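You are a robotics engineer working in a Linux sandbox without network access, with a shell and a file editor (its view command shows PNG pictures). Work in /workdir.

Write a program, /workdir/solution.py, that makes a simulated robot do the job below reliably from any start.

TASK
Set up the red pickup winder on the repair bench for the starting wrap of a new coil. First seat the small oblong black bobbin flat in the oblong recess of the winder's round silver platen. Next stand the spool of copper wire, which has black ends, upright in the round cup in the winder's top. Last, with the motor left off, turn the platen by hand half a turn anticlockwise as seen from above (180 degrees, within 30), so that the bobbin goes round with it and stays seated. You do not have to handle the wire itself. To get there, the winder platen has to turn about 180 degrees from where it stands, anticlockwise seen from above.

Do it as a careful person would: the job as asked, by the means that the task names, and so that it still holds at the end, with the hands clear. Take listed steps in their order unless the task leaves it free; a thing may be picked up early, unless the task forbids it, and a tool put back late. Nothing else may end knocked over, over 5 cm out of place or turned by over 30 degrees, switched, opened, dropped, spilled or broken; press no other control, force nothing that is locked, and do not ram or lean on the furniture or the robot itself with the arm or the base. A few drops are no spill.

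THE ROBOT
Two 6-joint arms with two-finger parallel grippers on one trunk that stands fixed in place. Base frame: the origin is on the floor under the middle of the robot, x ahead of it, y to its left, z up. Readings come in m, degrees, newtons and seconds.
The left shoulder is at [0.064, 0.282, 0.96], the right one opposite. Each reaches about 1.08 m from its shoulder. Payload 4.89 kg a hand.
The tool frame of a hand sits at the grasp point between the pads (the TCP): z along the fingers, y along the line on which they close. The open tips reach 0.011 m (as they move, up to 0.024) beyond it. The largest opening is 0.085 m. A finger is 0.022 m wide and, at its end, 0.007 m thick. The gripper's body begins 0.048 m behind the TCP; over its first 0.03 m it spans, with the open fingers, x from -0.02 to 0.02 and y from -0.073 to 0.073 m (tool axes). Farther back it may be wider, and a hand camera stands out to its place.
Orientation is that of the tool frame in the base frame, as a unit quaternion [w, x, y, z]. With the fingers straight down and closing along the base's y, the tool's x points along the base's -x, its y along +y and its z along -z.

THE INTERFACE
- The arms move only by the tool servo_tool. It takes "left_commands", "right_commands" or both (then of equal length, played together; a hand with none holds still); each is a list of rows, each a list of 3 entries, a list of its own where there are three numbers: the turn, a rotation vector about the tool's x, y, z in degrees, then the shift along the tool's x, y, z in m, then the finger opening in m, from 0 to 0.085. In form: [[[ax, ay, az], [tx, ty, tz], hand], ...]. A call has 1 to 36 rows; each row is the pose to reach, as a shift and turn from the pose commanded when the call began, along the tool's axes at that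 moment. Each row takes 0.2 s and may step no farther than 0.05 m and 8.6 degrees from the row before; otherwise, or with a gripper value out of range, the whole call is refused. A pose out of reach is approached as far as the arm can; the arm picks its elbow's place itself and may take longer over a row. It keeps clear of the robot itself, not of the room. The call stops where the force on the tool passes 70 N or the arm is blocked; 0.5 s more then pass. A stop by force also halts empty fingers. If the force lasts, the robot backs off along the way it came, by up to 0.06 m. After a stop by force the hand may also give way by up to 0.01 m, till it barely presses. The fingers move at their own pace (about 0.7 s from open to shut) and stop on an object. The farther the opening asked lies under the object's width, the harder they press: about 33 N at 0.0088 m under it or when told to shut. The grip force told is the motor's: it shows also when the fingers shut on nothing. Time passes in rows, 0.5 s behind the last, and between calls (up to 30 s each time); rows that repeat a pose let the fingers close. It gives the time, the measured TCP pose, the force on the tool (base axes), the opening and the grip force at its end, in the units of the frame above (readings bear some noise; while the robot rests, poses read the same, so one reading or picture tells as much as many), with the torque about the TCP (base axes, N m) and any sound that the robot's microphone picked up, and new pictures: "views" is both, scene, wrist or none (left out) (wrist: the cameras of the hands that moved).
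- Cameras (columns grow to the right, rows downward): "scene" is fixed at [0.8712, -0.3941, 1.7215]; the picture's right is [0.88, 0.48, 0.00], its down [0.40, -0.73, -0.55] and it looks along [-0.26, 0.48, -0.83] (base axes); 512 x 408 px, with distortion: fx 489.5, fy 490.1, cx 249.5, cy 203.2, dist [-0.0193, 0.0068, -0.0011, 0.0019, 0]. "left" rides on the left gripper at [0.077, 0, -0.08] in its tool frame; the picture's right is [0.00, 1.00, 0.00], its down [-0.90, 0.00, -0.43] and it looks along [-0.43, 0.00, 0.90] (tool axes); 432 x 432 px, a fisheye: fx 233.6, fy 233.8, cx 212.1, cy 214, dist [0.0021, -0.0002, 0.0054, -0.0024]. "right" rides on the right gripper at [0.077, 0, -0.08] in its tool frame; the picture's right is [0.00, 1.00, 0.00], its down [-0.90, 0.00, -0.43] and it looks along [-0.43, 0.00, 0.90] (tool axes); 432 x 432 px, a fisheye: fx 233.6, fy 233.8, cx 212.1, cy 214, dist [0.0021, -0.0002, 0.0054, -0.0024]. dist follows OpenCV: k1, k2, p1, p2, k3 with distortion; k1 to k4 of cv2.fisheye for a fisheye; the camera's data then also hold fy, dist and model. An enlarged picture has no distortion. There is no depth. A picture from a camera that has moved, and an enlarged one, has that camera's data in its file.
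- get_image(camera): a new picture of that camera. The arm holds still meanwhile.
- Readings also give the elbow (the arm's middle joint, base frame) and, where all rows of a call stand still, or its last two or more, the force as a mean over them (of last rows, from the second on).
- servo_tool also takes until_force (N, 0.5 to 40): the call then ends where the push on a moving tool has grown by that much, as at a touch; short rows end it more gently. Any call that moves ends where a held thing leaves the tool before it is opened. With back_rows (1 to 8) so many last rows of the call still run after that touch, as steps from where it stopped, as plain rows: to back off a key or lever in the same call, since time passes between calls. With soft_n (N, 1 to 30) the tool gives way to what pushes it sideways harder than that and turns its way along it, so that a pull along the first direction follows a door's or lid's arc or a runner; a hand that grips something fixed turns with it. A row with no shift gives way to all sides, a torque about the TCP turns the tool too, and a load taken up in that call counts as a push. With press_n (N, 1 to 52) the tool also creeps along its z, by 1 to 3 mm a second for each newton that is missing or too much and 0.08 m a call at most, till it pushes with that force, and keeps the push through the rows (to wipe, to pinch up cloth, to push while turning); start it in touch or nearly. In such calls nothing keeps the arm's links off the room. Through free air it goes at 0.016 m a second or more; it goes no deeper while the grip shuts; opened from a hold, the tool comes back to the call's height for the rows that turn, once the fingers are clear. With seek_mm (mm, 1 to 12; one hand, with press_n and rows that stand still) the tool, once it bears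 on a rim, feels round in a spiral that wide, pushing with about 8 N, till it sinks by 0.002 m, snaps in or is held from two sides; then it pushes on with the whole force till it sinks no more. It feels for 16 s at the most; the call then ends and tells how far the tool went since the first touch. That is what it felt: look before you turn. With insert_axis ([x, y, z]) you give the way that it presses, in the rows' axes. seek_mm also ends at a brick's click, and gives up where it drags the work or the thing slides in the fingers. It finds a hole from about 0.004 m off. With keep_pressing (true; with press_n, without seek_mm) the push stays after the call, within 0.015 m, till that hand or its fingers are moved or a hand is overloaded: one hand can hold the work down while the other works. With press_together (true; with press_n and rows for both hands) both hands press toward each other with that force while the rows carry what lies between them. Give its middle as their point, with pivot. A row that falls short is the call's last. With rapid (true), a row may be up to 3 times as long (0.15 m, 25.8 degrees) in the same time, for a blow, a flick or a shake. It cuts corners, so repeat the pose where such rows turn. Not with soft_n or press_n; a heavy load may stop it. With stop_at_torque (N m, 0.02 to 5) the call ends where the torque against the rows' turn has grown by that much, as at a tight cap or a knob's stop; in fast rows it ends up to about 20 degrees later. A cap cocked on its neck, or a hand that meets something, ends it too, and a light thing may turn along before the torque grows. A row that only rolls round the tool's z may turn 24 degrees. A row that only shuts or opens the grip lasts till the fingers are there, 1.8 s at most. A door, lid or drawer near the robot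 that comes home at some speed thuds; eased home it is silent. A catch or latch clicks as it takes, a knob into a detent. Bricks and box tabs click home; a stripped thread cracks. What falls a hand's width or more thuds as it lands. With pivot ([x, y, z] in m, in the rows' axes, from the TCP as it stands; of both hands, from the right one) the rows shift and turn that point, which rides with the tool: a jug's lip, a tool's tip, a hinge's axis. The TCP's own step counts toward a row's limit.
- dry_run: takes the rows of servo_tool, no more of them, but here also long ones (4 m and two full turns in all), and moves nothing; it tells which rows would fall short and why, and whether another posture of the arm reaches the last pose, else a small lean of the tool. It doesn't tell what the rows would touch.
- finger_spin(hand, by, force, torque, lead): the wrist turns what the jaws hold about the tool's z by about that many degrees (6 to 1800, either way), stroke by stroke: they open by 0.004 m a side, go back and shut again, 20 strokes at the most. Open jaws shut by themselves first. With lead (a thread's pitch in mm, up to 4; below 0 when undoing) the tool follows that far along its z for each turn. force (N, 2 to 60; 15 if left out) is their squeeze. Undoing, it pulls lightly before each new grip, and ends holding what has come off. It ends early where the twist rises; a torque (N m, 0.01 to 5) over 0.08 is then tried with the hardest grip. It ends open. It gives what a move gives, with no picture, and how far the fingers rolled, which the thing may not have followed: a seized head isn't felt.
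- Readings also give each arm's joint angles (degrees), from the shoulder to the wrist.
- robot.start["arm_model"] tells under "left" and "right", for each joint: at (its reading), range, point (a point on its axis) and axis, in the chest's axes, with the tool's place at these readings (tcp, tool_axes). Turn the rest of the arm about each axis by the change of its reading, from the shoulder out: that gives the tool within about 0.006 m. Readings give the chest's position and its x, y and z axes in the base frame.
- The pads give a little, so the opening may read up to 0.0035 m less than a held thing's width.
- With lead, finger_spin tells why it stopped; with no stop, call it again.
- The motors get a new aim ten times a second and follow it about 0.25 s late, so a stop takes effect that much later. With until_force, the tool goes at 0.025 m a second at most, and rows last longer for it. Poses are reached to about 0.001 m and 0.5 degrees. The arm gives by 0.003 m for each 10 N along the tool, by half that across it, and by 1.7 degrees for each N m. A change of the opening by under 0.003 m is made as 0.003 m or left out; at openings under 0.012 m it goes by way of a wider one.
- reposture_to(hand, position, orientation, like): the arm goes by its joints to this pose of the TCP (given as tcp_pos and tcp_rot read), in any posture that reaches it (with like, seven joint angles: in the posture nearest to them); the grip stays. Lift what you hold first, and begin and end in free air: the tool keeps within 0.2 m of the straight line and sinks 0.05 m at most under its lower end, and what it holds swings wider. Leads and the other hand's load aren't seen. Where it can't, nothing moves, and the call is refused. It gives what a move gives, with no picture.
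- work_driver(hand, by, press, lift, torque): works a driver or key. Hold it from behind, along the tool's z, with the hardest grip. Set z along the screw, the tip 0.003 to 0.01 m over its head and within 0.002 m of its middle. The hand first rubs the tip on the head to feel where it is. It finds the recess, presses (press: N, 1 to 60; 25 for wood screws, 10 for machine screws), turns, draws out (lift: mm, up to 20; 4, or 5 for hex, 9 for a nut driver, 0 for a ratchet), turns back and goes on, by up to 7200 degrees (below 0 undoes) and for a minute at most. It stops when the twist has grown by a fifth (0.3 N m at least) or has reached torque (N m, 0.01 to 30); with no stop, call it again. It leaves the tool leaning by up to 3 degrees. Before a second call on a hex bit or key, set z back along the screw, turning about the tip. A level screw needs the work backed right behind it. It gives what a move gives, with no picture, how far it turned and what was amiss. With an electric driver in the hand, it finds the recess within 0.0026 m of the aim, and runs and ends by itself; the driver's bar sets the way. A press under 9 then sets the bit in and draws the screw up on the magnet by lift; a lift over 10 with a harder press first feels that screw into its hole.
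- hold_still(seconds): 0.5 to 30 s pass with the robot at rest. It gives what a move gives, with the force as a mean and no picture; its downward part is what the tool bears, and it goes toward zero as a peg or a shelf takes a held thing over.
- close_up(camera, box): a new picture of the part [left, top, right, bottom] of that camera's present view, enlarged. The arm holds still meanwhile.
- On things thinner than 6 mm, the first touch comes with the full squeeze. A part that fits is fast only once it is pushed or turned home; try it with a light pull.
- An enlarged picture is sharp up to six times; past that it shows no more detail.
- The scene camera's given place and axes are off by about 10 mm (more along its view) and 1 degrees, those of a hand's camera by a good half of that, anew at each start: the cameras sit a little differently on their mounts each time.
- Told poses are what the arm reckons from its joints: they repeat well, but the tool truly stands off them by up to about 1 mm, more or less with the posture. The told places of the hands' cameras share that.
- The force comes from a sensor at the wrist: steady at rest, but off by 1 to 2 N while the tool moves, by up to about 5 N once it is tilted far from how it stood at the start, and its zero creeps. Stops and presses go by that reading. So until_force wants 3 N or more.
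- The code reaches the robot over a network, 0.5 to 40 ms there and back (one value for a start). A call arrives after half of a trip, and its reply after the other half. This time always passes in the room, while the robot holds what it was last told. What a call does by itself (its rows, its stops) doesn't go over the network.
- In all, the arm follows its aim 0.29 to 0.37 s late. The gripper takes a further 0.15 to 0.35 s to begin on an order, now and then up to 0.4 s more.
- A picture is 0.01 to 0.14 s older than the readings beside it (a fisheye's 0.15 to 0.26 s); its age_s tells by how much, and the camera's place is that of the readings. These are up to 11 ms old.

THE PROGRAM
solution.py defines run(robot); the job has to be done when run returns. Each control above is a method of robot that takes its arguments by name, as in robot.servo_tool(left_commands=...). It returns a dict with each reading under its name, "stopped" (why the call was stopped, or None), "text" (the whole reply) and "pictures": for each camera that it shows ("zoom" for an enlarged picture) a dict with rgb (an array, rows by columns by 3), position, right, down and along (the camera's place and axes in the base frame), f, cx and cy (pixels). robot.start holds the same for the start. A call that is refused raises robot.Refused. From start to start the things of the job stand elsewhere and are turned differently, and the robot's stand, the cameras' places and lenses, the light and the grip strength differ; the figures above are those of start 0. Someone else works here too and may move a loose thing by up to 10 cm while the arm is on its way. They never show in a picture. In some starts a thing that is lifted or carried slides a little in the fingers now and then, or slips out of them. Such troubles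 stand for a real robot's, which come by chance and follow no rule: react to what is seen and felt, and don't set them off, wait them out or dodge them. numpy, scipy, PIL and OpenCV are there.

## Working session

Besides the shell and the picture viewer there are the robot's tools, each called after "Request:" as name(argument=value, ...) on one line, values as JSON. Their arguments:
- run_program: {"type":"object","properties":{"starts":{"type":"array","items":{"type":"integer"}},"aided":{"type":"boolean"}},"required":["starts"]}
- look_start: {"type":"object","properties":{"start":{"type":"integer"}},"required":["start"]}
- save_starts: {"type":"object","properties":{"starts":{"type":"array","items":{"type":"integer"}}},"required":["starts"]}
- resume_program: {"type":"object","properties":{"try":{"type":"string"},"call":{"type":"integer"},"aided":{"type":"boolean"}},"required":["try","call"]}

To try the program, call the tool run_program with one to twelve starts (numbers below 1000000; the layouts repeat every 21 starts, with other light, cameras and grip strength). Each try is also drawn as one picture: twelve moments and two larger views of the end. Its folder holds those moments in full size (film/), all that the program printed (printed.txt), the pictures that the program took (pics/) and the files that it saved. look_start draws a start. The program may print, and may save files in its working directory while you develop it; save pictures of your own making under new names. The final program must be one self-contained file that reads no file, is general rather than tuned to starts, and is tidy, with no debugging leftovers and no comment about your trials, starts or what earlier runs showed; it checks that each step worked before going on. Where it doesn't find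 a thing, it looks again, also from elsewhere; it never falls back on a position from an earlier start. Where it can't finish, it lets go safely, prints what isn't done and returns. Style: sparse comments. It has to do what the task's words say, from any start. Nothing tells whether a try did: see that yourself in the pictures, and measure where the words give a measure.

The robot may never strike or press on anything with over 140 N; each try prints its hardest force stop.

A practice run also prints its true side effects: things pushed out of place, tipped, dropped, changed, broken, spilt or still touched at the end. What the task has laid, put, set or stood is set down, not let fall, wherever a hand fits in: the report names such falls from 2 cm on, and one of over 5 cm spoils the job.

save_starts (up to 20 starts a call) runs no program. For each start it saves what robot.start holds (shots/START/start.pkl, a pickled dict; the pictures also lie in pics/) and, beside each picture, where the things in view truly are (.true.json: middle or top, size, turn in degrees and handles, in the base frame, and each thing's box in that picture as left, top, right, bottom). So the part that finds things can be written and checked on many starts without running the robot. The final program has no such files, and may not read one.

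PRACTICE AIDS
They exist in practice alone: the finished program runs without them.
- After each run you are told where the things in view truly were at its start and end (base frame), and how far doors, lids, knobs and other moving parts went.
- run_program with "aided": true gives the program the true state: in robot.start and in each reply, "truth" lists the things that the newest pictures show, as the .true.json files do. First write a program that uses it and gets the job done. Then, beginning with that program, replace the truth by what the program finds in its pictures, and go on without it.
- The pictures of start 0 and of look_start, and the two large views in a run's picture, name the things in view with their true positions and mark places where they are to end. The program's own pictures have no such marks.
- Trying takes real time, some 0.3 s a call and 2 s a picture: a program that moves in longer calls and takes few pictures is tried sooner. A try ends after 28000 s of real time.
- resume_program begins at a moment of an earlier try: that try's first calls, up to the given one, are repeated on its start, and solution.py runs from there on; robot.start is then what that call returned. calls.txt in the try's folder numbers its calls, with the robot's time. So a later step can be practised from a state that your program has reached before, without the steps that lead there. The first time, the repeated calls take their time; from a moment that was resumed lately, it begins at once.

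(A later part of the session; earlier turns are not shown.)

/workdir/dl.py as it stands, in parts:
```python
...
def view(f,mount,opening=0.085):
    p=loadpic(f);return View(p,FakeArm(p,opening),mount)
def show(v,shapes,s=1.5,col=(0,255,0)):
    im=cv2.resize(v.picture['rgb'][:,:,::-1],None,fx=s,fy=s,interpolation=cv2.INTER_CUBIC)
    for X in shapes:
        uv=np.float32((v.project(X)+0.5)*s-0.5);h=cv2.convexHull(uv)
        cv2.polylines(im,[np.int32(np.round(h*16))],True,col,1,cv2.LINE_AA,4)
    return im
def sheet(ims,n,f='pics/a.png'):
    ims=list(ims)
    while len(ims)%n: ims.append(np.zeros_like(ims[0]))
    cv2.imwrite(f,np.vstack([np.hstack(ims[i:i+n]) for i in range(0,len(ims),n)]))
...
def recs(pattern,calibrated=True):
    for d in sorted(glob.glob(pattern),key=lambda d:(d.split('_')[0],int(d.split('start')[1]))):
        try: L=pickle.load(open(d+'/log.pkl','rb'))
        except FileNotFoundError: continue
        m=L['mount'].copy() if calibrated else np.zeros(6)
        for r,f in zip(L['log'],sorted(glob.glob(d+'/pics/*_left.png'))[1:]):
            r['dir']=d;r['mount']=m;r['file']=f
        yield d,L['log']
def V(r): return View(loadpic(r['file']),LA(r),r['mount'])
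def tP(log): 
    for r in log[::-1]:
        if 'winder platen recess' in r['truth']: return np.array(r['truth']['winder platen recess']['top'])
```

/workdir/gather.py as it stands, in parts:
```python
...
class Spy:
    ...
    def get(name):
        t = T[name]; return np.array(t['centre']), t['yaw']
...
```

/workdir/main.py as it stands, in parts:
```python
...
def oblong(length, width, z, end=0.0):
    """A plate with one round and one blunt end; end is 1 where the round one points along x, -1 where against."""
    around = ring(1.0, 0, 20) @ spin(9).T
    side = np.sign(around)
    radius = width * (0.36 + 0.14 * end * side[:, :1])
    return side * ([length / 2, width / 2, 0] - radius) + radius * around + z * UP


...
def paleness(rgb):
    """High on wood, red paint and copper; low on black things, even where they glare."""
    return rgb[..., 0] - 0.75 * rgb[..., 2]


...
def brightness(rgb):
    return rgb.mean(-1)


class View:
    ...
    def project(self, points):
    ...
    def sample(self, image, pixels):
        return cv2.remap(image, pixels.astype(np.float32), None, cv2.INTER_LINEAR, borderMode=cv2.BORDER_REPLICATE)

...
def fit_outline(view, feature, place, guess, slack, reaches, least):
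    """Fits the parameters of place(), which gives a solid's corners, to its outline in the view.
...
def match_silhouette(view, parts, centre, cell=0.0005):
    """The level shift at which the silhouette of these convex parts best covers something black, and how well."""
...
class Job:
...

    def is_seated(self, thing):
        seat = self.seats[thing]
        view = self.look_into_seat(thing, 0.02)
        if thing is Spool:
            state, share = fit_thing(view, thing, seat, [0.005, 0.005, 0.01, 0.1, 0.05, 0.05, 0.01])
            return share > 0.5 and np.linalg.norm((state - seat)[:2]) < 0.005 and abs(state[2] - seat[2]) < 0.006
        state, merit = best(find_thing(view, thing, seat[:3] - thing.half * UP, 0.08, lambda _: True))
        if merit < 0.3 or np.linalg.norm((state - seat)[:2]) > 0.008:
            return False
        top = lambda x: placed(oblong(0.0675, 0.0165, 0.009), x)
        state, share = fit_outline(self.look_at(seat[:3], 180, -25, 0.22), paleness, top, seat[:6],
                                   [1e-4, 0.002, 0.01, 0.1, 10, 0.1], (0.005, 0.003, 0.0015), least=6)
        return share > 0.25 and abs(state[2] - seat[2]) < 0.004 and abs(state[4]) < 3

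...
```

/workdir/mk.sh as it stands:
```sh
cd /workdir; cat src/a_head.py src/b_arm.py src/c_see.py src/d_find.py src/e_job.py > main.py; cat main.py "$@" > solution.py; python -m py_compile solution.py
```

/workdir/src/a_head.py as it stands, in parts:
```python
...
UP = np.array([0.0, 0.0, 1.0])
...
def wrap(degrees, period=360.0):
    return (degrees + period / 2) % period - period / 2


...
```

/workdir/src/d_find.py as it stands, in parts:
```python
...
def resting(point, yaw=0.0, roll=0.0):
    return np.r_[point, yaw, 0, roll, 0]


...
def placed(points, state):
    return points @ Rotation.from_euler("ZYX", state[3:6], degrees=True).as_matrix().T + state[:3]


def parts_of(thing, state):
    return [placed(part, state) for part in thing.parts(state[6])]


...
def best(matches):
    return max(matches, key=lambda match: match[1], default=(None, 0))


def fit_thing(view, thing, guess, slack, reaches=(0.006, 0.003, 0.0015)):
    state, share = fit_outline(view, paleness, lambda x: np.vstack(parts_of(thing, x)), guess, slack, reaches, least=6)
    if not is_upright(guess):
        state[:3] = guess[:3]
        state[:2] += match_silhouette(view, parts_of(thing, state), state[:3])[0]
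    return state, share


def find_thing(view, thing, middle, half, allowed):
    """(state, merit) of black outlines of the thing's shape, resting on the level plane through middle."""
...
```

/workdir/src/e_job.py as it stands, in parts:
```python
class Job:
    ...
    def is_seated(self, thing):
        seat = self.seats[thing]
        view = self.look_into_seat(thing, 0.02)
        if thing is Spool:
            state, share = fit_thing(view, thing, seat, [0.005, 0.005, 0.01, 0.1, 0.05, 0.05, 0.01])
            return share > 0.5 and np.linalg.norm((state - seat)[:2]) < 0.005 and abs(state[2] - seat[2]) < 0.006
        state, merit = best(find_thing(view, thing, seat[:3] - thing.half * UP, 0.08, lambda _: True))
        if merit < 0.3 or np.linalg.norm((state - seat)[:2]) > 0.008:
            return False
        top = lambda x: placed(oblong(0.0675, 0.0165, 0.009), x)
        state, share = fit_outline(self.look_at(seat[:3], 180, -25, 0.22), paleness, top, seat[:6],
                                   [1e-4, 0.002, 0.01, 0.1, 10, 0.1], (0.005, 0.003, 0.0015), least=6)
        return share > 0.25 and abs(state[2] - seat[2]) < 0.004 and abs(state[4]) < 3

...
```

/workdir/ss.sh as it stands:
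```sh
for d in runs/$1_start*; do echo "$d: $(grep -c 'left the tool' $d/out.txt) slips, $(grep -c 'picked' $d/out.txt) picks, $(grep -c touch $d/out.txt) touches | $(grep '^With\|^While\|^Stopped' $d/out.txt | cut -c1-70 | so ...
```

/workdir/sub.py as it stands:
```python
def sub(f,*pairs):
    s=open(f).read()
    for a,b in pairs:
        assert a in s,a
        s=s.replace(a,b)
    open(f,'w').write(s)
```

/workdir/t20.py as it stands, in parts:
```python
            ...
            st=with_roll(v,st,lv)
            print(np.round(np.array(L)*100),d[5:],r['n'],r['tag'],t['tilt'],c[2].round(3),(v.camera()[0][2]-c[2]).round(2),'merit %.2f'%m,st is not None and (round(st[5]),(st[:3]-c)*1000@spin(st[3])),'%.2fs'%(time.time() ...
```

Request:
run_program(starts=[40,41,42,43,44,45,46,47], aided=true)

```text
start 40: the program ran to its end; ended at 202 s after 92 calls; force stops 0; side effects: none; picture: runs/020_start40/film.png
truly, at the start (base frame, m): pickup bobbin middle [0.413, -0.213, 0.829], turned 171.0 degrees; winder platen recess top [0.85, 0.025, 0.893], turned -90.0 degrees; copper wire spool middle [0.344, -0.005, 0.847], turned -165.0 degrees; winder spool cup top [0.875, -0.125, 0.865], turned -90.0 degrees; winder platen middle [0.85, 0.025, 0.89], turned to -0.0 degrees (shut 0.0, open 360.0); cable tester test button middle [0.608, 0.232, 0.868], slid to -0.0 (shut 0.0, open 0.002); rechargeable aa cell middle [0.621, 0.157, 0.848], turned -90.0 degrees; green patch cable middle [0.512, 0.239, 0.823]; cable tester middle [0.63, 0.27, 0.842], turned -90.0 degrees; rechargeable aa cell middle [0.621, 0.121, 0.848], turned -90.0 degrees; yellow patch cable first jack middle [0.535, 0.11, 0.827], turned -1.0 degrees; yellow patch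 cable second jack middle [0.49, 0.11, 0.827], turned -1.0 degrees; el eighty-four valve middle [0.669, 0.128, 0.86], turned -90.0 degrees; alkaline aa cell middle [0.621, 0.085, 0.848], turned -90.0 degrees; twelve ax seven valve middle [0.669, 0.157, 0.85], turned -90.0 degrees; green patch cable first jack middle [0.535, 0.36, 0.827], turned -1.0 degrees
truly, at the end (base frame, m): pickup bobbin middle [0.85, 0.024, 0.902], turned 87.0 degrees; winder platen recess top [0.85, 0.025, 0.893], turned 87.0 degrees; copper wire spool middle [0.876, -0.126, 0.892], turned -125.0 degrees; winder spool cup top [0.875, -0.125, 0.865], turned -90.0 degrees; winder platen middle [0.85, 0.025, 0.89], turned to 177.4 degrees (shut 0.0, open 360.0); pickup winder reset button middle [0.755, -0.005, 0.883], slid to -0.0 (shut 0.0, open 0.002); pickup winder middle [0.825, -0.035, 0.867], turned -90.0 degrees; pickup winder speed knob middle [0.77, -0.075, 0.888], turned to 0.0 degrees (shut 0.0, open 270.0); valve tester test button middle [0.795, 0.22, 0.893], slid to -0.0 (shut 0.0, open 0.002); pickup winder plug middle [1.038, -0.085, 0.95], turned -90.0 degrees; pickup winder run switch middle [0.765, -0.145, 0.885], turned to -7.0 degrees (shut -7.0, open 7.0); six v six valve middle [0.669, 0.099, 0.865], turned -90.0 degrees; two hundred twenty microfarad capacitor middle [0.669, 0.041, 0.837], turned -90.0 degrees; pickup winder cord middle [0.996, -0.088, 0.852]; four hundred seventy microfarad capacitor middle [0.669, 0.07, 0.837], turned -90.0 degrees; wah inductor middle [0.669, 0.012, 0.835], turned -90.0 degrees
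truly, parts that move: winder platen turns from 0 (shut) to 360 (open) degrees: -0 at the start, -0.1 to 177.6 on the way, 177.4 at the end; cable tester test button slides from 0 (shut) to 2 (open) mm: -0 at the start, -0 to -0 on the way, -0 at the end; pickup winder reset button slides from 0 (shut) to 2 (open) mm: -0 at the start, -0 to -0 on the way, -0 at the end; pickup winder speed knob turns from 0 (shut) to 270 (open) degrees: 0 at the start, 0 to 0 on the way, 0 at the end; pickup winder run switch turns from -7 (shut) to 7 (open) degrees: -7 at the start, -7 to -7 on the way, -7 at the end; valve tester test button slides from 0 (shut) to 2 (open) mm: -0 at the start, -0 to -0 on the way, -0 at the end; valve tester needle turns from 0 (shut) to 84 (open) degrees: 0 at the start, 0 to 0 on the way, 0 at the end

start 41: the program ran to its end; ended at 236 s after 101 calls; force stops 0; side effects: none; picture: runs/020_start41/film.png
truly, at the start (base frame, m): pickup bobbin middle [0.445, 0.229, 0.829], turned 174.0 degrees; winder platen recess top [0.95, 0.075, 0.893], turned -90.0 degrees; copper wire spool middle [0.33, -0.153, 0.847], turned 6.0 degrees; winder spool cup top [0.975, -0.075, 0.865], turned -90.0 degrees; winder platen middle [0.95, 0.075, 0.89], turned to -0.0 degrees (shut 0.0, open 360.0); cable tester test button middle [0.708, 0.282, 0.868], slid to -0.0 (shut 0.0, open 0.002); green patch cable middle [0.612, 0.289, 0.823]; green patch cable second jack middle [0.59, 0.41, 0.827], turned -179.0 degrees; green patch cable first jack middle [0.635, 0.41, 0.827], turned -1.0 degrees; cable tester middle [0.73, 0.32, 0.842], turned -90.0 degrees; rechargeable aa cell middle [0.721, 0.207, 0.848], turned -90.0 degrees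; yellow patch cable second jack middle [0.59, 0.16, 0.827], turned -1.0 degrees; component tester test button middle [0.672, 0.46, 0.851], slid to -0.0 (shut 0.0, open 0.002); yellow patch cable first jack middle [0.635, 0.16, 0.827], turned -1.0 degrees; component tester clamp lever middle [0.755, 0.435, 0.88], turned to 0.0 degrees (shut 0.0, open 70.0); rechargeable aa cell middle [0.721, 0.171, 0.848], turned -90.0 degrees
truly, at the end (base frame, m): pickup bobbin middle [0.949, 0.075, 0.902], turned 88.0 degrees; winder platen recess top [0.95, 0.075, 0.893], turned 87.0 degrees; copper wire spool middle [0.976, -0.075, 0.892], turned 37.0 degrees; winder spool cup top [0.975, -0.075, 0.865], turned -90.0 degrees; winder platen middle [0.95, 0.075, 0.89], turned to 176.6 degrees (shut 0.0, open 360.0); yellow patch cable second jack middle [0.59, 0.16, 0.827], turned -1.0 degrees; cable tester test button middle [0.708, 0.282, 0.868], slid to -0.0 (shut 0.0, open 0.002); yellow patch cable first jack middle [0.635, 0.16, 0.827], turned -1.0 degrees; green patch cable middle [0.612, 0.289, 0.823]; rechargeable aa cell middle [0.721, 0.207, 0.848], turned -90.0 degrees; rechargeable aa cell middle [0.721, 0.171, 0.848], turned -90.0 degrees; alkaline aa cell middle [0.721, 0.135, 0.848], turned -90.0 degrees; nine volt battery middle [0.721, 0.099, 0.846], turned -90.0 degrees; six v six valve middle [0.769, 0.149, 0.865], turned -90.0 degrees; el eighty-four valve middle [0.769, 0.178, 0.86], turned -90.0 degrees; yellow patch cable middle [0.612, 0.038, 0.823]
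truly, parts that move: winder platen turns from 0 (shut) to 360 (open) degrees: -0 at the start, -0.1 to 176.8 on the way, 176.6 at the end; cable tester test button slides from 0 (shut) to 2 (open) mm: -0 at the start, -0 to -0 on the way, -0 at the end; component tester test button slides from 0 (shut) to 2 (open) mm: -0 at the start, -0 to -0 on the way, -0 at the end; component tester clamp lever turns from 0 (shut) to 70 (open) degrees: 0 at the start, 0 to 0 on the way, 0 at the end; pickup winder reset button slides from 0 (shut) to 2 (open) mm: -0 at the start, -0 to -0 on the way, -0 at the end; pickup winder speed knob turns from 0 (shut) to 270 (open) degrees: 0 at the start, 0 to 0 on the way, 0 at the end; valve tester test button slides from 0 (shut) to 2 (open) mm: -0 at the start, -0 to -0 on the way, -0 at the end; pickup winder run switch turns from -7 (shut) to 7 (open) degrees: -7 at the start, -7 to -7 on the way, -7 at the end

start 42: the program ran to its end; ended at 257 s after 117 calls; force stops 0; side effects: none; picture: runs/020_start42/film.png
truly, at the start (base frame, m): pickup bobbin middle [0.41, -0.037, 0.829], turned -11.0 degrees; winder platen recess top [0.9, 0.125, 0.893], turned -90.0 degrees; copper wire spool middle [0.587, -0.089, 0.847], turned -65.0 degrees; winder spool cup top [0.925, -0.025, 0.865], turned -90.0 degrees; winder platen middle [0.9, 0.125, 0.89], turned to -0.0 degrees (shut 0.0, open 360.0); cable tester test button middle [0.658, 0.332, 0.868], slid to -0.0 (shut 0.0, open 0.002); rechargeable aa cell middle [0.671, 0.257, 0.848], turned -90.0 degrees; cable tester middle [0.68, 0.37, 0.842], turned -90.0 degrees; green patch cable middle [0.562, 0.339, 0.823]; rechargeable aa cell middle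 [0.671, 0.221, 0.848], turned -90.0 degrees; el eighty-four valve middle [0.719, 0.228, 0.86], turned -90.0 degrees; twelve ax seven valve middle [0.719, 0.257, 0.85], turned -90.0 degrees; alkaline aa cell middle [0.671, 0.185, 0.848], turned -90.0 degrees; six v six valve middle [0.719, 0.199, 0.865], turned -90.0 degrees; component tester clamp lever middle [0.705, 0.485, 0.88], turned to 0.0 degrees (shut 0.0, open 70.0); yellow patch cable first jack middle [0.585, 0.21, 0.827], turned -1.0 degrees
truly, at the end (base frame, m): pickup bobbin middle [0.899, 0.125, 0.902], turned -94.0 degrees; winder platen recess top [0.9, 0.125, 0.893], turned 86.0 degrees; copper wire spool middle [0.924, -0.024, 0.892], turned -17.0 degrees; winder spool cup top [0.925, -0.025, 0.865], turned -90.0 degrees; winder platen middle [0.9, 0.125, 0.89], turned to 175.7 degrees (shut 0.0, open 360.0); yellow patch cable second jack middle [0.54, 0.21, 0.827], turned -1.0 degrees; yellow patch cable first jack middle [0.585, 0.21, 0.827], turned -1.0 degrees; alkaline aa cell middle [0.671, 0.185, 0.848], turned -90.0 degrees; rechargeable aa cell middle [0.671, 0.221, 0.848], turned -90.0 degrees; nine volt battery middle [0.671, 0.149, 0.846], turned -90.0 degrees; rechargeable aa cell middle [0.671, 0.257, 0.848], turned -90.0 degrees; cable tester test button middle [0.658, 0.332, 0.868], slid to -0.0 (shut 0.0, open 0.002); six v six valve middle [0.719, 0.199, 0.865], turned -90.0 degrees; nine volt battery middle [0.671, 0.113, 0.846], turned -90.0 degrees; el eighty-four valve middle [0.719, 0.228, 0.86], turned -90.0 degrees; yellow patch cable middle [0.562, 0.088, 0.823]
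truly, parts that move: winder platen turns from 0 (shut) to 360 (open) degrees: -0 at the start, -0.3 to 175.8 on the way, 175.7 at the end; cable tester test button slides from 0 (shut) to 2 (open) mm: -0 at the start, -0 to -0 on the way, -0 at the end; component tester clamp lever turns from 0 (shut) to 70 (open) degrees: 0 at the start, 0 to 0 on the way, 0 at the end; pickup winder reset button slides from 0 (shut) to 2 (open) mm: -0 at the start, -0 to -0 on the way, -0 at the end; pickup winder speed knob turns from 0 (shut) to 270 (open) degrees: 0 at the start, 0 to 0 on the way, 0 at the end; pickup winder run switch turns from -7 (shut) to 7 (open) degrees: -7 at the start, -7 to -7 on the way, -7 at the end; valve tester test button slides from 0 (shut) to 2 (open) mm: -0 at the start, -0 to -0 on the way, -0 at the end; valve tester needle turns from 0 (shut) to 84 (open) degrees: 0 at the start, 0 to 0 on the way, 0 at the end

start 43: the program ran to its end; ended at 233 s after 110 calls; force stops 0; side effects: none; picture: runs/020_start43/film.png
truly, at the start (base frame, m): pickup bobbin middle [0.495, 0.109, 0.829], turned -105.0 degrees; winder platen recess top [0.95, 0.075, 0.893], turned -90.0 degrees; copper wire spool middle [0.711, -0.103, 0.847], turned -108.0 degrees; winder spool cup top [0.975, -0.075, 0.865], turned -90.0 degrees; winder platen middle [0.95, 0.075, 0.89], turned to -0.0 degrees (shut 0.0, open 360.0); cable tester test button middle [0.708, 0.282, 0.868], slid to -0.0 (shut 0.0, open 0.002); component tester clamp lever middle [0.755, 0.435, 0.88], turned to 0.0 degrees (shut 0.0, open 70.0); component tester test button middle [0.672, 0.46, 0.851], slid to -0.0 (shut 0.0, open 0.002); cable tester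 middle [0.73, 0.32, 0.842], turned -90.0 degrees; green patch cable first jack middle [0.635, 0.41, 0.827], turned -1.0 degrees; green patch cable second jack middle [0.59, 0.41, 0.827], turned -179.0 degrees; component tester middle [0.71, 0.46, 0.834], turned -90.0 degrees; green patch cable middle [0.612, 0.289, 0.823]; rechargeable aa cell middle [0.721, 0.207, 0.848], turned -90.0 degrees; valve tester type knob middle [0.895, 0.36, 0.898], turned to 0.0 degrees (shut 0.0, open 270.0); twelve ax seven valve middle [0.769, 0.207, 0.85], turned -90.0 degrees
truly, at the end (base frame, m): pickup bobbin middle [0.949, 0.075, 0.902], turned 85.0 degrees; winder platen recess top [0.95, 0.075, 0.893], turned 85.0 degrees; copper wire spool middle [0.975, -0.076, 0.892], turned -108.0 degrees; winder platen middle [0.95, 0.075, 0.89], turned to 174.7 degrees (shut 0.0, open 360.0); yellow patch cable second jack middle [0.59, 0.16, 0.827], turned -1.0 degrees; cable tester test button middle [0.708, 0.282, 0.868], slid to -0.0 (shut 0.0, open 0.002); yellow patch cable first jack middle [0.635, 0.16, 0.827], turned -1.0 degrees; green patch cable middle [0.612, 0.289, 0.823]; rechargeable aa cell middle [0.721, 0.207, 0.848], turned -90.0 degrees; rechargeable aa cell middle [0.721, 0.171, 0.848], turned -90.0 degrees; alkaline aa cell middle [0.721, 0.135, 0.848], turned -90.0 degrees; nine volt battery middle [0.721, 0.099, 0.846], turned -90.0 degrees; six v six valve middle [0.769, 0.149, 0.865], turned -90.0 degrees; el eighty-four valve middle [0.769, 0.178, 0.86], turned -90.0 degrees; yellow patch cable middle [0.612, 0.038, 0.823]; nine volt battery middle [0.721, 0.063, 0.846], turned -90.0 degrees
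truly, parts that move: winder platen turns from 0 (shut) to 360 (open) degrees: -0 at the start, -0 to 174.7 on the way, 174.7 at the end; cable tester test button slides from 0 (shut) to 2 (open) mm: -0 at the start, -0 to -0 on the way, -0 at the end; component tester clamp lever turns from 0 (shut) to 70 (open) degrees: 0 at the start, 0 to 0 on the way, 0 at the end; component tester test button slides from 0 (shut) to 2 (open) mm: -0 at the start, -0 to -0 on the way, -0 at the end; valve tester type knob turns from 0 (shut) to 270 (open) degrees: 0 at the start, 0 to 0 on the way, 0 at the end; pickup winder reset button slides from 0 (shut) to 2 (open) mm: -0 at the start, -0 to -0 on the way, -0 at the end; pickup winder speed knob turns from 0 (shut) to 270 (open) degrees: 0 at the start, 0 to 0 on the way, 0 at the end; valve tester test button slides from 0 (shut) to 2 (open) mm: -0 at the start, -0 to -0 on the way, -0 at the end

start 44: the program ran to its end; ended at 220 s after 97 calls; force stops 0; side effects: none; picture: runs/020_start44/film.png
truly, at the start (base frame, m): pickup bobbin middle [0.433, 0.155, 0.829], turned -172.0 degrees; winder platen recess top [0.9, 0.025, 0.893], turned -90.0 degrees; copper wire spool middle [0.288, -0.194, 0.847], turned 98.0 degrees; winder spool cup top [0.925, -0.125, 0.865], turned -90.0 degrees; winder platen middle [0.9, 0.025, 0.89], turned to -0.0 degrees (shut 0.0, open 360.0); cable tester test button middle [0.658, 0.232, 0.868], slid to -0.0 (shut 0.0, open 0.002); green patch cable middle [0.562, 0.239, 0.823]; rechargeable aa cell middle [0.671, 0.157, 0.848], turned -90.0 degrees; yellow patch cable second jack middle [0.54, 0.11, 0.827], turned -1.0 degrees; rechargeable aa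 cell middle [0.671, 0.121, 0.848], turned -90.0 degrees; yellow patch cable first jack middle [0.585, 0.11, 0.827], turned -1.0 degrees; alkaline aa cell middle [0.671, 0.085, 0.848], turned -90.0 degrees; cable tester middle [0.68, 0.27, 0.842], turned -90.0 degrees; el eighty-four valve middle [0.719, 0.128, 0.86], turned -90.0 degrees; six v six valve middle [0.719, 0.099, 0.865], turned -90.0 degrees; green patch cable second jack middle [0.54, 0.36, 0.827], turned -179.0 degrees
truly, at the end (base frame, m): pickup bobbin middle [0.901, 0.024, 0.902], turned 88.0 degrees; winder platen recess top [0.9, 0.025, 0.893], turned 88.0 degrees; copper wire spool middle [0.925, -0.126, 0.892], turned 128.0 degrees; winder spool cup top [0.925, -0.125, 0.865], turned -90.0 degrees; winder platen middle [0.9, 0.025, 0.89], turned to 177.7 degrees (shut 0.0, open 360.0); cable tester test button middle [0.658, 0.232, 0.868], slid to -0.0 (shut 0.0, open 0.002); green patch cable middle [0.562, 0.239, 0.823]; rechargeable aa cell middle [0.671, 0.157, 0.848], turned -90.0 degrees; rechargeable aa cell middle [0.671, 0.121, 0.848], turned -90.0 degrees; yellow patch cable second jack middle [0.54, 0.11, 0.827], turned -1.0 degrees; yellow patch cable first jack middle [0.585, 0.11, 0.827], turned -1.0 degrees; cable tester middle [0.68, 0.27, 0.842], turned -90.0 degrees; alkaline aa cell middle [0.671, 0.085, 0.848], turned -90.0 degrees; el eighty-four valve middle [0.719, 0.128, 0.86], turned -90.0 degrees; twelve ax seven valve middle [0.719, 0.157, 0.85], turned -90.0 degrees; six v six valve middle [0.719, 0.099, 0.865], turned -90.0 degrees
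truly, parts that move: winder platen turns from 0 (shut) to 360 (open) degrees: -0 at the start, -0.1 to 177.9 on the way, 177.7 at the end; cable tester test button slides from 0 (shut) to 2 (open) mm: -0 at the start, -0 to -0 on the way, -0 at the end; pickup winder reset button slides from 0 (shut) to 2 (open) mm: -0 at the start, -0 to -0 on the way, -0 at the end; pickup winder speed knob turns from 0 (shut) to 270 (open) degrees: 0 at the start, 0 to 0 on the way, 0 at the end; valve tester test button slides from 0 (shut) to 2 (open) mm: -0 at the start, -0 to -0 on the way, -0 at the end; pickup winder run switch turns from -7 (shut) to 7 (open) degrees: -7 at the start, -7 to -7 on the way, -7 at the end; valve tester needle turns from 0 (shut) to 84 (open) degrees: 0 at the start, 0 to 0 on the way, 0 at the end

start 45: the program ran to its end; ended at 197 s after 94 calls; force stops 0; side effects: none; picture: runs/020_start45/film.png
truly, at the start (base frame, m): pickup bobbin middle [0.328, -0.094, 0.829], turned 45.0 degrees; winder platen recess top [0.85, 0.075, 0.893], turned -90.0 degrees; copper wire spool middle [0.617, -0.073, 0.847], turned -59.0 degrees; winder spool cup top [0.875, -0.075, 0.865], turned -90.0 degrees; winder platen middle [0.85, 0.075, 0.89], turned to -0.0 degrees (shut 0.0, open 360.0); cable tester test button middle [0.608, 0.282, 0.868], slid to -0.0 (shut 0.0, open 0.002); rechargeable aa cell middle [0.621, 0.207, 0.848], turned -90.0 degrees; rechargeable aa cell middle [0.621, 0.171, 0.848], turned -90.0 degrees; alkaline aa cell middle [0.621, 0.135, 0.848], turned -90.0 degrees; green patch cable middle [0.512, 0.289, 0.823]; yellow patch cable second jack middle [0.49, 0.16, 0.827], turned -1.0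 degrees; yellow patch cable first jack middle [0.535, 0.16, 0.827], turned -1.0 degrees; el eighty-four valve middle [0.669, 0.178, 0.86], turned -90.0 degrees; six v six valve middle [0.669, 0.149, 0.865], turned -90.0 degrees; cable tester middle [0.63, 0.32, 0.842], turned -90.0 degrees; twelve ax seven valve middle [0.669, 0.207, 0.85], turned -90.0 degrees
truly, at the end (base frame, m): pickup bobbin middle [0.85, 0.075, 0.902], turned -90.0 degrees; winder platen recess top [0.85, 0.075, 0.893], turned 90.0 degrees; copper wire spool middle [0.875, -0.076, 0.892], turned -43.0 degrees; winder spool cup top [0.875, -0.075, 0.865], turned -90.0 degrees; winder platen middle [0.85, 0.075, 0.89], turned to 179.7 degrees (shut 0.0, open 360.0); cable tester test button middle [0.608, 0.282, 0.868], slid to -0.0 (shut 0.0, open 0.002); rechargeable aa cell middle [0.621, 0.207, 0.848], turned -90.0 degrees; rechargeable aa cell middle [0.621, 0.171, 0.848], turned -90.0 degrees; alkaline aa cell middle [0.621, 0.135, 0.848], turned -90.0 degrees; six v six valve middle [0.669, 0.149, 0.865], turned -90.0 degrees; el eighty-four valve middle [0.669, 0.178, 0.86], turned -90.0 degrees; yellow patch cable first jack middle [0.535, 0.16, 0.827], turned -1.0 degrees; nine volt battery middle [0.621, 0.099, 0.846], turned -90.0 degrees; twelve ax seven valve middle [0.669, 0.207, 0.85], turned -90.0 degrees; yellow patch cable second jack middle [0.49, 0.16, 0.827], turned -1.0 degrees; green patch cable middle [0.512, 0.289, 0.823]
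truly, parts that move: winder platen turns from 0 (shut) to 360 (open) degrees: -0 at the start, -0.7 to 179.9 on the way, 179.7 at the end; cable tester test button slides from 0 (shut) to 2 (open) mm: -0 at the start, -0 to -0 on the way, -0 at the end; pickup winder reset button slides from 0 (shut) to 2 (open) mm: -0 at the start, -0 to -0 on the way, -0 at the end; pickup winder speed knob turns from 0 (shut) to 270 (open) degrees: 0 at the start, 0 to 0 on the way, 0 at the end; pickup winder run switch turns from -7 (shut) to 7 (open) degrees: -7 at the start, -7 to -7 on the way, -7 at the end; valve tester test button slides from 0 (shut) to 2 (open) mm: -0 at the start, -0 to -0 on the way, -0 at the end; valve tester needle turns from 0 (shut) to 84 (open) degrees: 0 at the start, 0 to 0 on the way, 0 at the end

start 46: the program ran to its end; ended at 223 s after 96 calls; force stops 0; side effects: none; picture: runs/020_start46/film.png
truly, at the start (base frame, m): pickup bobbin middle [0.349, 0.094, 0.829], turned 115.0 degrees; winder platen recess top [0.9, 0.075, 0.893], turned -90.0 degrees; copper wire spool middle [0.712, -0.046, 0.847], turned -4.0 degrees; winder spool cup top [0.925, -0.075, 0.865], turned -90.0 degrees; winder platen middle [0.9, 0.075, 0.89], turned to -0.0 degrees (shut 0.0, open 360.0); cable tester test button middle [0.658, 0.282, 0.868], slid to -0.0 (shut 0.0, open 0.002); yellow patch cable second jack middle [0.54, 0.16, 0.827], turned -1.0 degrees; yellow patch cable first jack middle [0.585, 0.16, 0.827], turned -1.0 degrees; rechargeable aa cell middle [0.671, 0.171, 0.848], turned -90.0 degrees; rechargeable aa cell middle [0.671, 0.207, 0.848], turned -90.0 degrees; alkaline aa cell middle [0.671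, 0.135, 0.848], turned -90.0 degrees; nine volt battery middle [0.671, 0.099, 0.846], turned -90.0 degrees; green patch cable middle [0.562, 0.289, 0.823]; six v six valve middle [0.719, 0.149, 0.865], turned -90.0 degrees; el eighty-four valve middle [0.719, 0.178, 0.86], turned -90.0 degrees; nine volt battery middle [0.671, 0.063, 0.846], turned -90.0 degrees
truly, at the end (base frame, m): pickup bobbin middle [0.899, 0.074, 0.902], turned 86.0 degrees; winder platen recess top [0.9, 0.075, 0.893], turned 85.0 degrees; copper wire spool middle [0.927, -0.076, 0.892], turned -79.0 degrees; winder platen middle [0.9, 0.075, 0.89], turned to 175.2 degrees (shut 0.0, open 360.0); cable tester test button middle [0.658, 0.282, 0.868], slid to -0.0 (shut 0.0, open 0.002); rechargeable aa cell middle [0.671, 0.207, 0.848], turned -90.0 degrees; yellow patch cable second jack middle [0.54, 0.16, 0.827], turned -1.0 degrees; rechargeable aa cell middle [0.671, 0.171, 0.848], turned -90.0 degrees; yellow patch cable first jack middle [0.585, 0.16, 0.827], turned -1.0 degrees; alkaline aa cell middle [0.671, 0.135, 0.848], turned -90.0 degrees; green patch cable middle [0.562, 0.289, 0.823]; six v six valve middle [0.719, 0.149, 0.865], turned -90.0 degrees; el eighty-four valve middle [0.719, 0.178, 0.86], turned -90.0 degrees; nine volt battery middle [0.671, 0.099, 0.846], turned -90.0 degrees; twelve ax seven valve middle [0.719, 0.207, 0.85], turned -90.0 degrees; cable tester middle [0.68, 0.32, 0.842], turned -90.0 degrees
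truly, parts that move: winder platen turns from 0 (shut) to 360 (open) degrees: -0 at the start, -0.2 to 175.5 on the way, 175.2 at the end; cable tester test button slides from 0 (shut) to 2 (open) mm: -0 at the start, -0 to -0 on the way, -0 at the end; pickup winder reset button slides from 0 (shut) to 2 (open) mm: -0 at the start, -0 to -0 on the way, -0 at the end; pickup winder speed knob turns from 0 (shut) to 270 (open) degrees: 0 at the start, 0 to 0 on the way, 0 at the end; pickup winder run switch turns from -7 (shut) to 7 (open) degrees: -7 at the start, -7 to -7 on the way, -7 at the end; valve tester test button slides from 0 (shut) to 2 (open) mm: -0 at the start, -0 to -0 on the way, -0 at the end; valve tester needle turns from 0 (shut) to 84 (open) degrees: 0 at the start, 0 to 0 on the way, 0 at the end

start 47: the program ran to its end; ended at 204 s after 95 calls; force stops 0; side effects: none; picture: runs/020_start47/film.png
truly, at the start (base frame, m): pickup bobbin middle [0.371, 0.27, 0.829], turned -162.0 degrees; winder platen recess top [0.9, 0.125, 0.893], turned -90.0 degrees; copper wire spool middle [0.448, -0.06, 0.847], turned -68.0 degrees; winder spool cup top [0.925, -0.025, 0.865], turned -90.0 degrees; winder platen middle [0.9, 0.125, 0.89], turned to -0.0 degrees (shut 0.0, open 360.0); cable tester test button middle [0.658, 0.332, 0.868], slid to -0.0 (shut 0.0, open 0.002); component tester clamp lever middle [0.705, 0.485, 0.88], turned to 0.0 degrees (shut 0.0, open 70.0); cable tester middle [0.68, 0.37, 0.842], turned -90.0 degrees; rechargeable aa cell middle [0.671, 0.257, 0.848], turned -90.0 degrees; valve tester type knob middle [0.845, 0.41, 0.898], turned to 0.0 degrees (shut 0.0, open 270.0);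 twelve ax seven valve middle [0.719, 0.257, 0.85], turned -90.0 degrees; valve tester test button middle [0.845, 0.32, 0.893], slid to -0.0 (shut 0.0, open 0.002); component tester test button middle [0.622, 0.51, 0.851], slid to -0.0 (shut 0.0, open 0.002); el eighty-four valve middle [0.719, 0.228, 0.86], turned -90.0 degrees; rechargeable aa cell middle [0.671, 0.221, 0.848], turned -90.0 degrees; green patch cable middle [0.562, 0.339, 0.823]
truly, at the end (base frame, m): pickup bobbin middle [0.901, 0.125, 0.902], turned 88.0 degrees; winder platen recess top [0.9, 0.125, 0.893], turned 88.0 degrees; copper wire spool middle [0.925, -0.026, 0.892], turned -53.0 degrees; winder spool cup top [0.925, -0.025, 0.865], turned -90.0 degrees; winder platen middle [0.9, 0.125, 0.89], turned to 177.9 degrees (shut 0.0, open 360.0); yellow patch cable second jack middle [0.54, 0.21, 0.827], turned -1.0 degrees; yellow patch cable first jack middle [0.585, 0.21, 0.827], turned -1.0 degrees; alkaline aa cell middle [0.671, 0.185, 0.848], turned -90.0 degrees; rechargeable aa cell middle [0.671, 0.221, 0.848], turned -90.0 degrees; rechargeable aa cell middle [0.671, 0.257, 0.848], turned -90.0 degrees; nine volt battery middle [0.671, 0.149, 0.846], turned -90.0 degrees; cable tester test button middle [0.658, 0.332, 0.868], slid to -0.0 (shut 0.0, open 0.002); six v six valve middle [0.719, 0.199, 0.865], turned -90.0 degrees; nine volt battery middle [0.671, 0.113, 0.846], turned -90.0 degrees; el eighty-four valve middle [0.719, 0.228, 0.86], turned -90.0 degrees; yellow patch cable middle [0.562, 0.088, 0.823]
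truly, parts that move: winder platen turns from 0 (shut) to 360 (open) degrees: -0 at the start, -0.2 to 178.1 on the way, 177.9 at the end; cable tester test button slides from 0 (shut) to 2 (open) mm: -0 at the start, -0 to -0 on the way, -0 at the end; component tester clamp lever turns from 0 (shut) to 70 (open) degrees: 0 at the start, 0 to 0 on the way, 0 at the end; valve tester type knob turns from 0 (shut) to 270 (open) degrees: 0 at the start, 0 to 0 on the way, 0 at the end; valve tester test button slides from 0 (shut) to 2 (open) mm: -0 at the start, -0 to -0 on the way, -0 at the end; component tester test button slides from 0 (shut) to 2 (open) mm: -0 at the start, -0 to -0 on the way, -0 at the end; pickup winder reset button slides from 0 (shut) to 2 (open) mm: -0 at the start, -0 to -0 on the way, -0 at the end; pickup winder speed knob turns from 0 (shut) to 270 (open) degrees: 0 at the start, 0 to 0 on the way, 0 at the end
```

```bash
cd /workdir; sh ss.sh 020
```

```text
runs/020_start40: 0 slips, 2 picks, 2 touches |  1 Stopped: the bobbin is no longer seated.; Not done: turning the platen. platen 177.4 calls 92 
runs/020_start41: 0 slips, 2 picks, 2 touches |  Done. platen 176.6 calls 101 
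runs/020_start42: 1 slips, 3 picks, 3 touches |  1 With the spool: the spool is not in the fingers.; Done. platen 175.7 calls 117 
runs/020_start43: 1 slips, 3 picks, 2 touches |  1 With the bobbin: the bobbin is not in the fingers.; Done. platen 174.7 calls 110 
runs/020_start44: 0 slips, 2 picks, 2 touches |  Done. platen 177.7 calls 97 
runs/020_start45: 0 slips, 2 picks, 2 touches |  Done. platen 179.7 calls 94 
runs/020_start46: 0 slips, 2 picks, 2 touches |  Done. platen 175.2 calls 96 
runs/020_start47: 0 slips, 2 picks, 2 touches |  Done. platen 177.9 calls 95 
```

```bash
cd /workdir; tail -8 runs/020_start40/out.txt; cat > t23.py <<'E'
from dl import *
import sys
ims=[]
np.set_printoptions(precision=1)
for pat in sys.argv[1:]:
  for d,log in recs(pat):
    L=[r for r in log if r['tag']=='is_seated' and abs(r['pose'][4]-55)<2]
    for r in L:
        v=V(r);seat=r['seats']['bobbin'];t=r['truth'][B]
        M=find_thing(v,Bobbin,seat[:3]-0.009*UP,0.08,lambda _:True);st,m=best(M)
        nx=log[[id(x) for x in log].index(id(r))+1] if r is not log[-1] else None
        o=''
        if nx and nx['pose'][4]<0:
            top=lambda x:placed(oblong(0.0675,0.0165,0.009),x)
            s2,sh=fit_outline(V(nx),paleness,top,seat[:6],[1e-4,0.002,0.01,0.1,10,0.1],(0.005,0.003,0.0015),least=6)
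            o='share %.2f dz %.1f pitch %.1f'%(sh,(s2[2]-seat[2])*1000,s2[4])
        sc=[match_silhouette(v,parts_of(Bobbin,seat)[2:],seat[:3]+0.009*UP)]
        print(d[5:],r['n'],'z %.3f'%t['centre'][2],'merit %.2f'%m,st is not None and (st-seat)[:3]*1000,o,sc[0][0]*1000,'%.2f'%sc[0][1])
        if 'start40' in d:
            for q in [r]+([nx] if o else []):
                w=V(q);im=show(w,[placed(oblong(0.0675,0.0165,0.009),seat)],2.5);p=np.clip(np.int32(w.project(seat[:3])*2.5),220,1080-220)
                ims.append(im[p[1]-220:p[1]+220,p[0]-220:p[0]+220])
sheet(ims,4)
E
OMP_NUM_THREADS=1 python t23.py 'runs/020_*' 'runs/016_*' 'runs/017_*'
```

```text
[77] stroke [135.  92.]
  [83] stop: stopped in row 13 (left hand): the force on the tool changed by as much as was asked; the 
[86] stroke [133.  92.]
The platen has turned by 177 degrees.
[90] seated bobbin False err [ 0.5 -0.   0. ] dyaw 0.4 tilt 0 at [0.85  0.024 0.902]
Stopped: the bobbin is no longer seated.
Not done: turning the platen.
platen 177.4 calls 92
020_start40 47 z 0.902 merit 0.31 [ 1.4 -4.9  0. ] share 0.44 dz 0.2 pitch 0.3 [-4. -5.] 0.33
020_start40 90 z 0.902 merit 0.28 [-1.2 -5.1  0. ]  [-4.5 -5. ] 0.32
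020_start41 52 z 0.902 merit 0.41 [-1.7 -3.7  0. ] share 0.46 dz -2.0 pitch -0.0 [-3.5 -4. ] 0.27
020_start41 96 z 0.902 merit 0.82 [-0.2  1.  30.4] share 0.47 dz -3.8 pitch 0.6 [-4.  -3.5] 0.28
020_start42 46 z 0.902 merit 0.69 [-0.4 -0.9 30.7] share 0.46 dz 1.3 pitch 0.6 [-4. -5.] 0.29
020_start42 112 z 0.902 merit 0.44 [-2.1  1.2  0. ] share 0.45 dz -0.5 pitch -0.1 [-4.5 -4. ] 0.28
020_start43 62 z 0.902 merit 0.35 [ 1.7 -4.6  0. ] share 0.41 dz 0.2 pitch 0.7 [-4. -5.] 0.29
020_start43 105 z 0.902 merit 0.38 [-2.2 -4.3  0. ] share 0.46 dz -0.9 pitch -1.0 [-4.5 -4. ] 0.33
020_start44 48 z 0.902 merit 0.37 [-1.8  1.1  0. ] share 0.46 dz -1.9 pitch 1.3 [-4. -5.] 0.31
020_start44 92 z 0.902 merit 0.32 [-0.5 -4.9  0. ] share 0.47 dz -0.4 pitch -0.7 [-3.5 -5. ] 0.31
020_start45 46 z 0.902 merit 0.33 [ 1.4 -5.1  0. ] share 0.45 dz 1.2 pitch 0.1 [ 3.  -5.5] 0.30
020_start45 89 z 0.902 merit 0.59 [-0.3  5.5 27.2] share 0.48 dz 0.6 pitch 0.0 [-4. -5.] 0.30
020_start46 46 z 0.902 merit 0.41 [-2.  -0.2  0. ] share 0.49 dz 0.9 pitch 0.7 [-4. -5.] 0.23
020_start46 91 z 0.902 merit 0.70 [-2.2 -0.2 10.1] share 0.43 dz -1.0 pitch 0.3 [-5. -5.] 0.30
020_start47 47 z 0.902 merit 0.58 [-1.6  0.  12.4] share 0.44 dz -0.8 pitch 0.5 [-4. -5.] 0.28
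020_start47 90 z 0.902 merit 0.35 [-1.9 -4.5  0. ] share 0.46 dz 1.2 pitch -0.7 [-4.  -4.5] 0.29
016_start3 49 z 0.902 merit 0.42 [ 1.4 -3.3  0. ] share 0.46 dz 0.9 pitch -0.2 [ 3.5 -5. ] 0.29
016_start3 92 z 0.902 merit 0.63 [-1.   1.1 15.7] share 0.49 dz -0.6 pitch 0.2 [-4.  -4.5] 0.29
016_start7 46 z 0.902 merit 0.35 [0.2 0.3 0. ] share 0.44 dz -2.5 pitch 0.2 [-4.  -5.5] 0.31
016_start7 90 z 0.902 merit 0.37 [ 0.5 -5.4  0. ] share 0.46 dz -0.6 pitch -0.5 [ 3.5 -6. ] 0.24
016_start14 46 z 0.902 merit 0.35 [ 1.7 -4.5  0. ] share 0.41 dz -0.3 pitch 0.3 [-3.5 -5. ] 0.30
016_start14 89 z 0.902 merit 0.30 [-0.1 -5.2  0. ] share 0.45 dz -0.3 pitch -0.1 [-4. -5.] 0.27
017_start21 60 z 0.902 merit 0.35 [ 1.1 -4.8  0. ] share 0.41 dz -0.4 pitch -0.7 [-4.5 -5.5] 0.34
017_start22 60 z 0.902 merit 0.36 [-1.5  0.9  0. ] share 0.44 dz -1.8 pitch 0.9 [-4. -5.] 0.32
017_start22 103 z 0.902 merit 0.62 [ 0.3  4.7 23. ] share 0.42 dz 0.0 pitch -0.5 [ 3.5 -5. ] 0.27
017_start23 41 z 0.897 merit 0.26 [-66.1 -29.8  -0. ]  [-4. -5.] 0.19
```

View /workdir/pics/a.png

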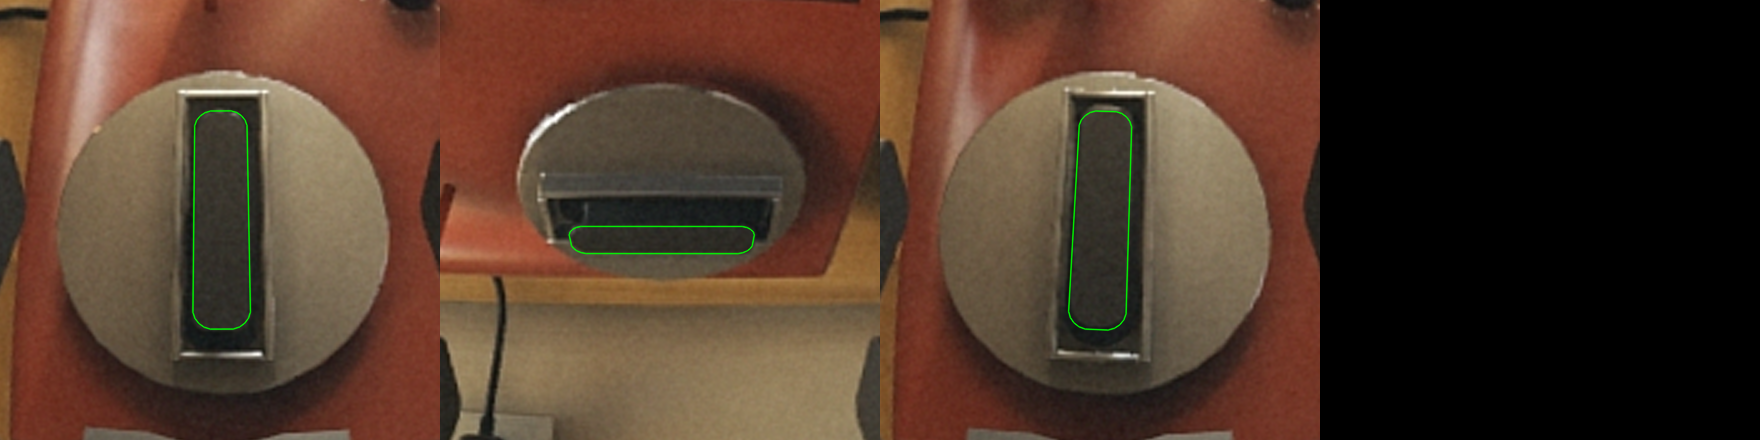

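```bash
cd /workdir; cat > t24.py <<'E'
from dl import *
import sys
np.set_printoptions(precision=2)
res={0:[],1:[]}
for d,log in recs('runs/0[12]*'):
    P=tP(log)
    if P is None: continue
    for r in log:
        t=r['truth'].get(B);pl=r['truth'].get('winder platen recess')
        if r['held'] or t is None or pl is None or abs(r['pose'][4]-55)>2 or abs(wrap(r['pose'][3]-270))>3 or np.linalg.norm(r['pose'][:2]-P[:2])>0.03 or r['opening']<0.08: continue
        c=np.array(t['centre']);dist=np.linalg.norm(c-P-0.009*UP)
        if 0.003<dist<0.1 or abs(wrap(pl['yaw']-90,180))>12: continue
        v=V(r);seat=resting(P+0.009*UP,pl['yaw'])
        pts=placed(np.array([[(x,y,z) for x in np.linspace(-0.028,0.028,15)] for y,z in ((0,0.009),(0.028,-0.009),(-0.028,-0.009))]).reshape(-1,3),seat).reshape(3,-1,3)
        rgb=v.sample(cv2.GaussianBlur(v.rgb,(0,0),2),v.project(pts))
        b=brightness(rgb);p=paleness(rgb)
        res[int(dist<0.003)].append((np.median(b[0])/np.median(b[1:]),np.percentile(b[0],85)/np.median(b[1:]),np.median(p[0])/np.median(p[1:]),np.median(b[0])/np.median(b[1:],1).min()))
for k in res:
    a=np.array(res[k]);print(k,len(a));print(np.percentile(a,[0,5,50,95,100],axis=0))
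E
OMP_NUM_THREADS=1 python t24.py
```

```text
Traceback (most recent call last):
  File "/workdir/t24.py", line 10, in <module>
    if r['held'] or t is None or pl is None or abs(r['pose'][4]-55)>2 or abs(wrap(r['pose'][3]-270))>3 or np.linalg.norm(r['pose'][:2]-P[:2])>0.03 or r['opening']<0.08: continue
       ~^^^^^^^^
KeyError: 'held'
```

```bash
cd /workdir; sed -i "s/r\['held'\] or/r.get('held') or/" t24.py; OMP_NUM_THREADS=1 python t24.py
```

```text
0 57
[[0.97 1.04 0.95 1.08]
 [0.98 1.05 0.98 1.1 ]
 [1.01 1.08 0.99 1.14]
 [1.03 1.11 1.03 1.2 ]
 [1.04 1.12 1.04 1.21]]
1 76
[[0.42 0.46 0.32 0.46]
 [0.42 0.48 0.33 0.47]
 [0.45 0.5  0.35 0.51]
 [0.48 0.52 0.39 0.54]
 [0.48 0.54 0.42 0.55]]
```

```bash
cd /workdir; python - <<'E'
from sub import sub
sub('src/e_job.py',("""        state, merit = best(find_thing(view, thing, seat[:3] - thing.half * UP, 0.08, lambda _: True))
        if merit < 0.3 or np.linalg.norm((state - seat)[:2]) > 0.008:
            return False
""","""        lines = [placed(np.linspace([-0.028, y, z], [0.028, y, z], 15), seat)
                 for y, z in ((0, 0.009), (0.028, -0.009), (-0.028, -0.009))]
        cover, *platen = view.sample(cv2.blur(brightness(view.rgb), (5, 5)), view.project(np.array(lines)))
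        if np.percentile(cover, 85) > 0.78 * np.median(platen):
            return False
"""),
("abs(state[2] - seat[2]) < 0.004 and abs(state[4]) < 3","state[2] < seat[2] + 0.0045 and abs(state[4]) < 3.5"))
E
sh mk.sh dev.py; cat > t25.py <<'E'
from dl import *
np.set_printoptions(precision=2)
A=[];Bb=[]
for d,log in recs('runs/0[12]*'):
    for r in log:
        if r['tag']!='is_seated' or 'seats' not in r or len(r['seats']['spool'])<7: continue
        if abs(wrap(r['pose'][3]-315))<3:
            v=V(r);seat=r['seats']['spool'];t=r['truth'][S]
            st,sh=fit_thing(v,Spool,seat,[0.005,0.005,0.01,0.1,0.05,0.05,0.01])
            print(d[5:],r['n'],t['centre'][2],t['tilt'],'%.2f'%sh,((st-seat)[:3]*1000).round(1),st[4:6].round(1))
E
OMP_NUM_THREADS=1 python t25.py
```

```text
016_start3 72 0.892 0 0.79 [-0.6 -0.   2.8] [ 0. -0.]
016_start3 96 0.892 0 0.82 [-0.4  0.3  3.1] [ 0. -0.]
016_start7 70 0.892 0 0.82 [0.1 0.2 2.5] [ 0. -0.]
016_start7 94 0.892 0 0.82 [-0.1  0.3  2.3] [ 0. -0.]
016_start14 69 0.892 0 0.82 [0.2 0.3 2.6] [-0. -0.]
016_start14 93 0.892 0 0.83 [ 0.  -0.1  2.9] [-0. -0.]
017_start21 78 0.907 0 0.99 [ -1.4   0.5 -33.7] [-0.  0.]
017_start22 83 0.892 0 0.83 [-0.7 -0.1  2.5] [ 0. -0.]
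017_start22 107 0.892 0 0.86 [-0.5 -0.3  2.4] [ 0. -0.]
020_start40 70 0.892 0 0.74 [-0.2 -0.3  2.8] [-0. -0.]
020_start41 76 0.892 0 0.82 [-0.7  0.3  2.5] [-0. -0.]
020_start41 100 0.892 0 0.85 [-0.6  0.5  2.2] [-0. -0.]
020_start42 92 0.892 0 0.78 [-2.   1.6  1.9] [-0. -0.]
020_start42 116 0.892 0 0.80 [-1.5  1.8  2.1] [-0. -0.]
020_start43 85 0.892 0 0.74 [-0.6 -0.1  3. ] [ 0. -0.]
020_start43 109 0.892 0 0.77 [-0.8 -0.4  2.1] [ 0. -0.]
020_start44 72 0.892 0 0.78 [-0.4  0.2  2.2] [ 0. -0.]
020_start44 96 0.892 0 0.76 [-0.4  0.   1.9] [ 0. -0.]
020_start45 69 0.892 0 0.82 [-0.1 -0.2  2.8] [ 0. -0.]
020_start45 93 0.892 0 0.83 [-0.  -0.4  3.3] [ 0. -0.]
020_start46 71 0.892 0 0.81 [-0.4 -0.1  3.8] [-0. -0.]
020_start46 95 0.892 0 0.74 [-0.3 -0.3  4.1] [-0. -0.]
020_start47 70 0.892 0 0.79 [-0.3 -0.3  1.4] [ 0. -0.]
020_start47 94 0.892 0 0.81 [-0.4 -0.3  1.4] [ 0. -0.]
```

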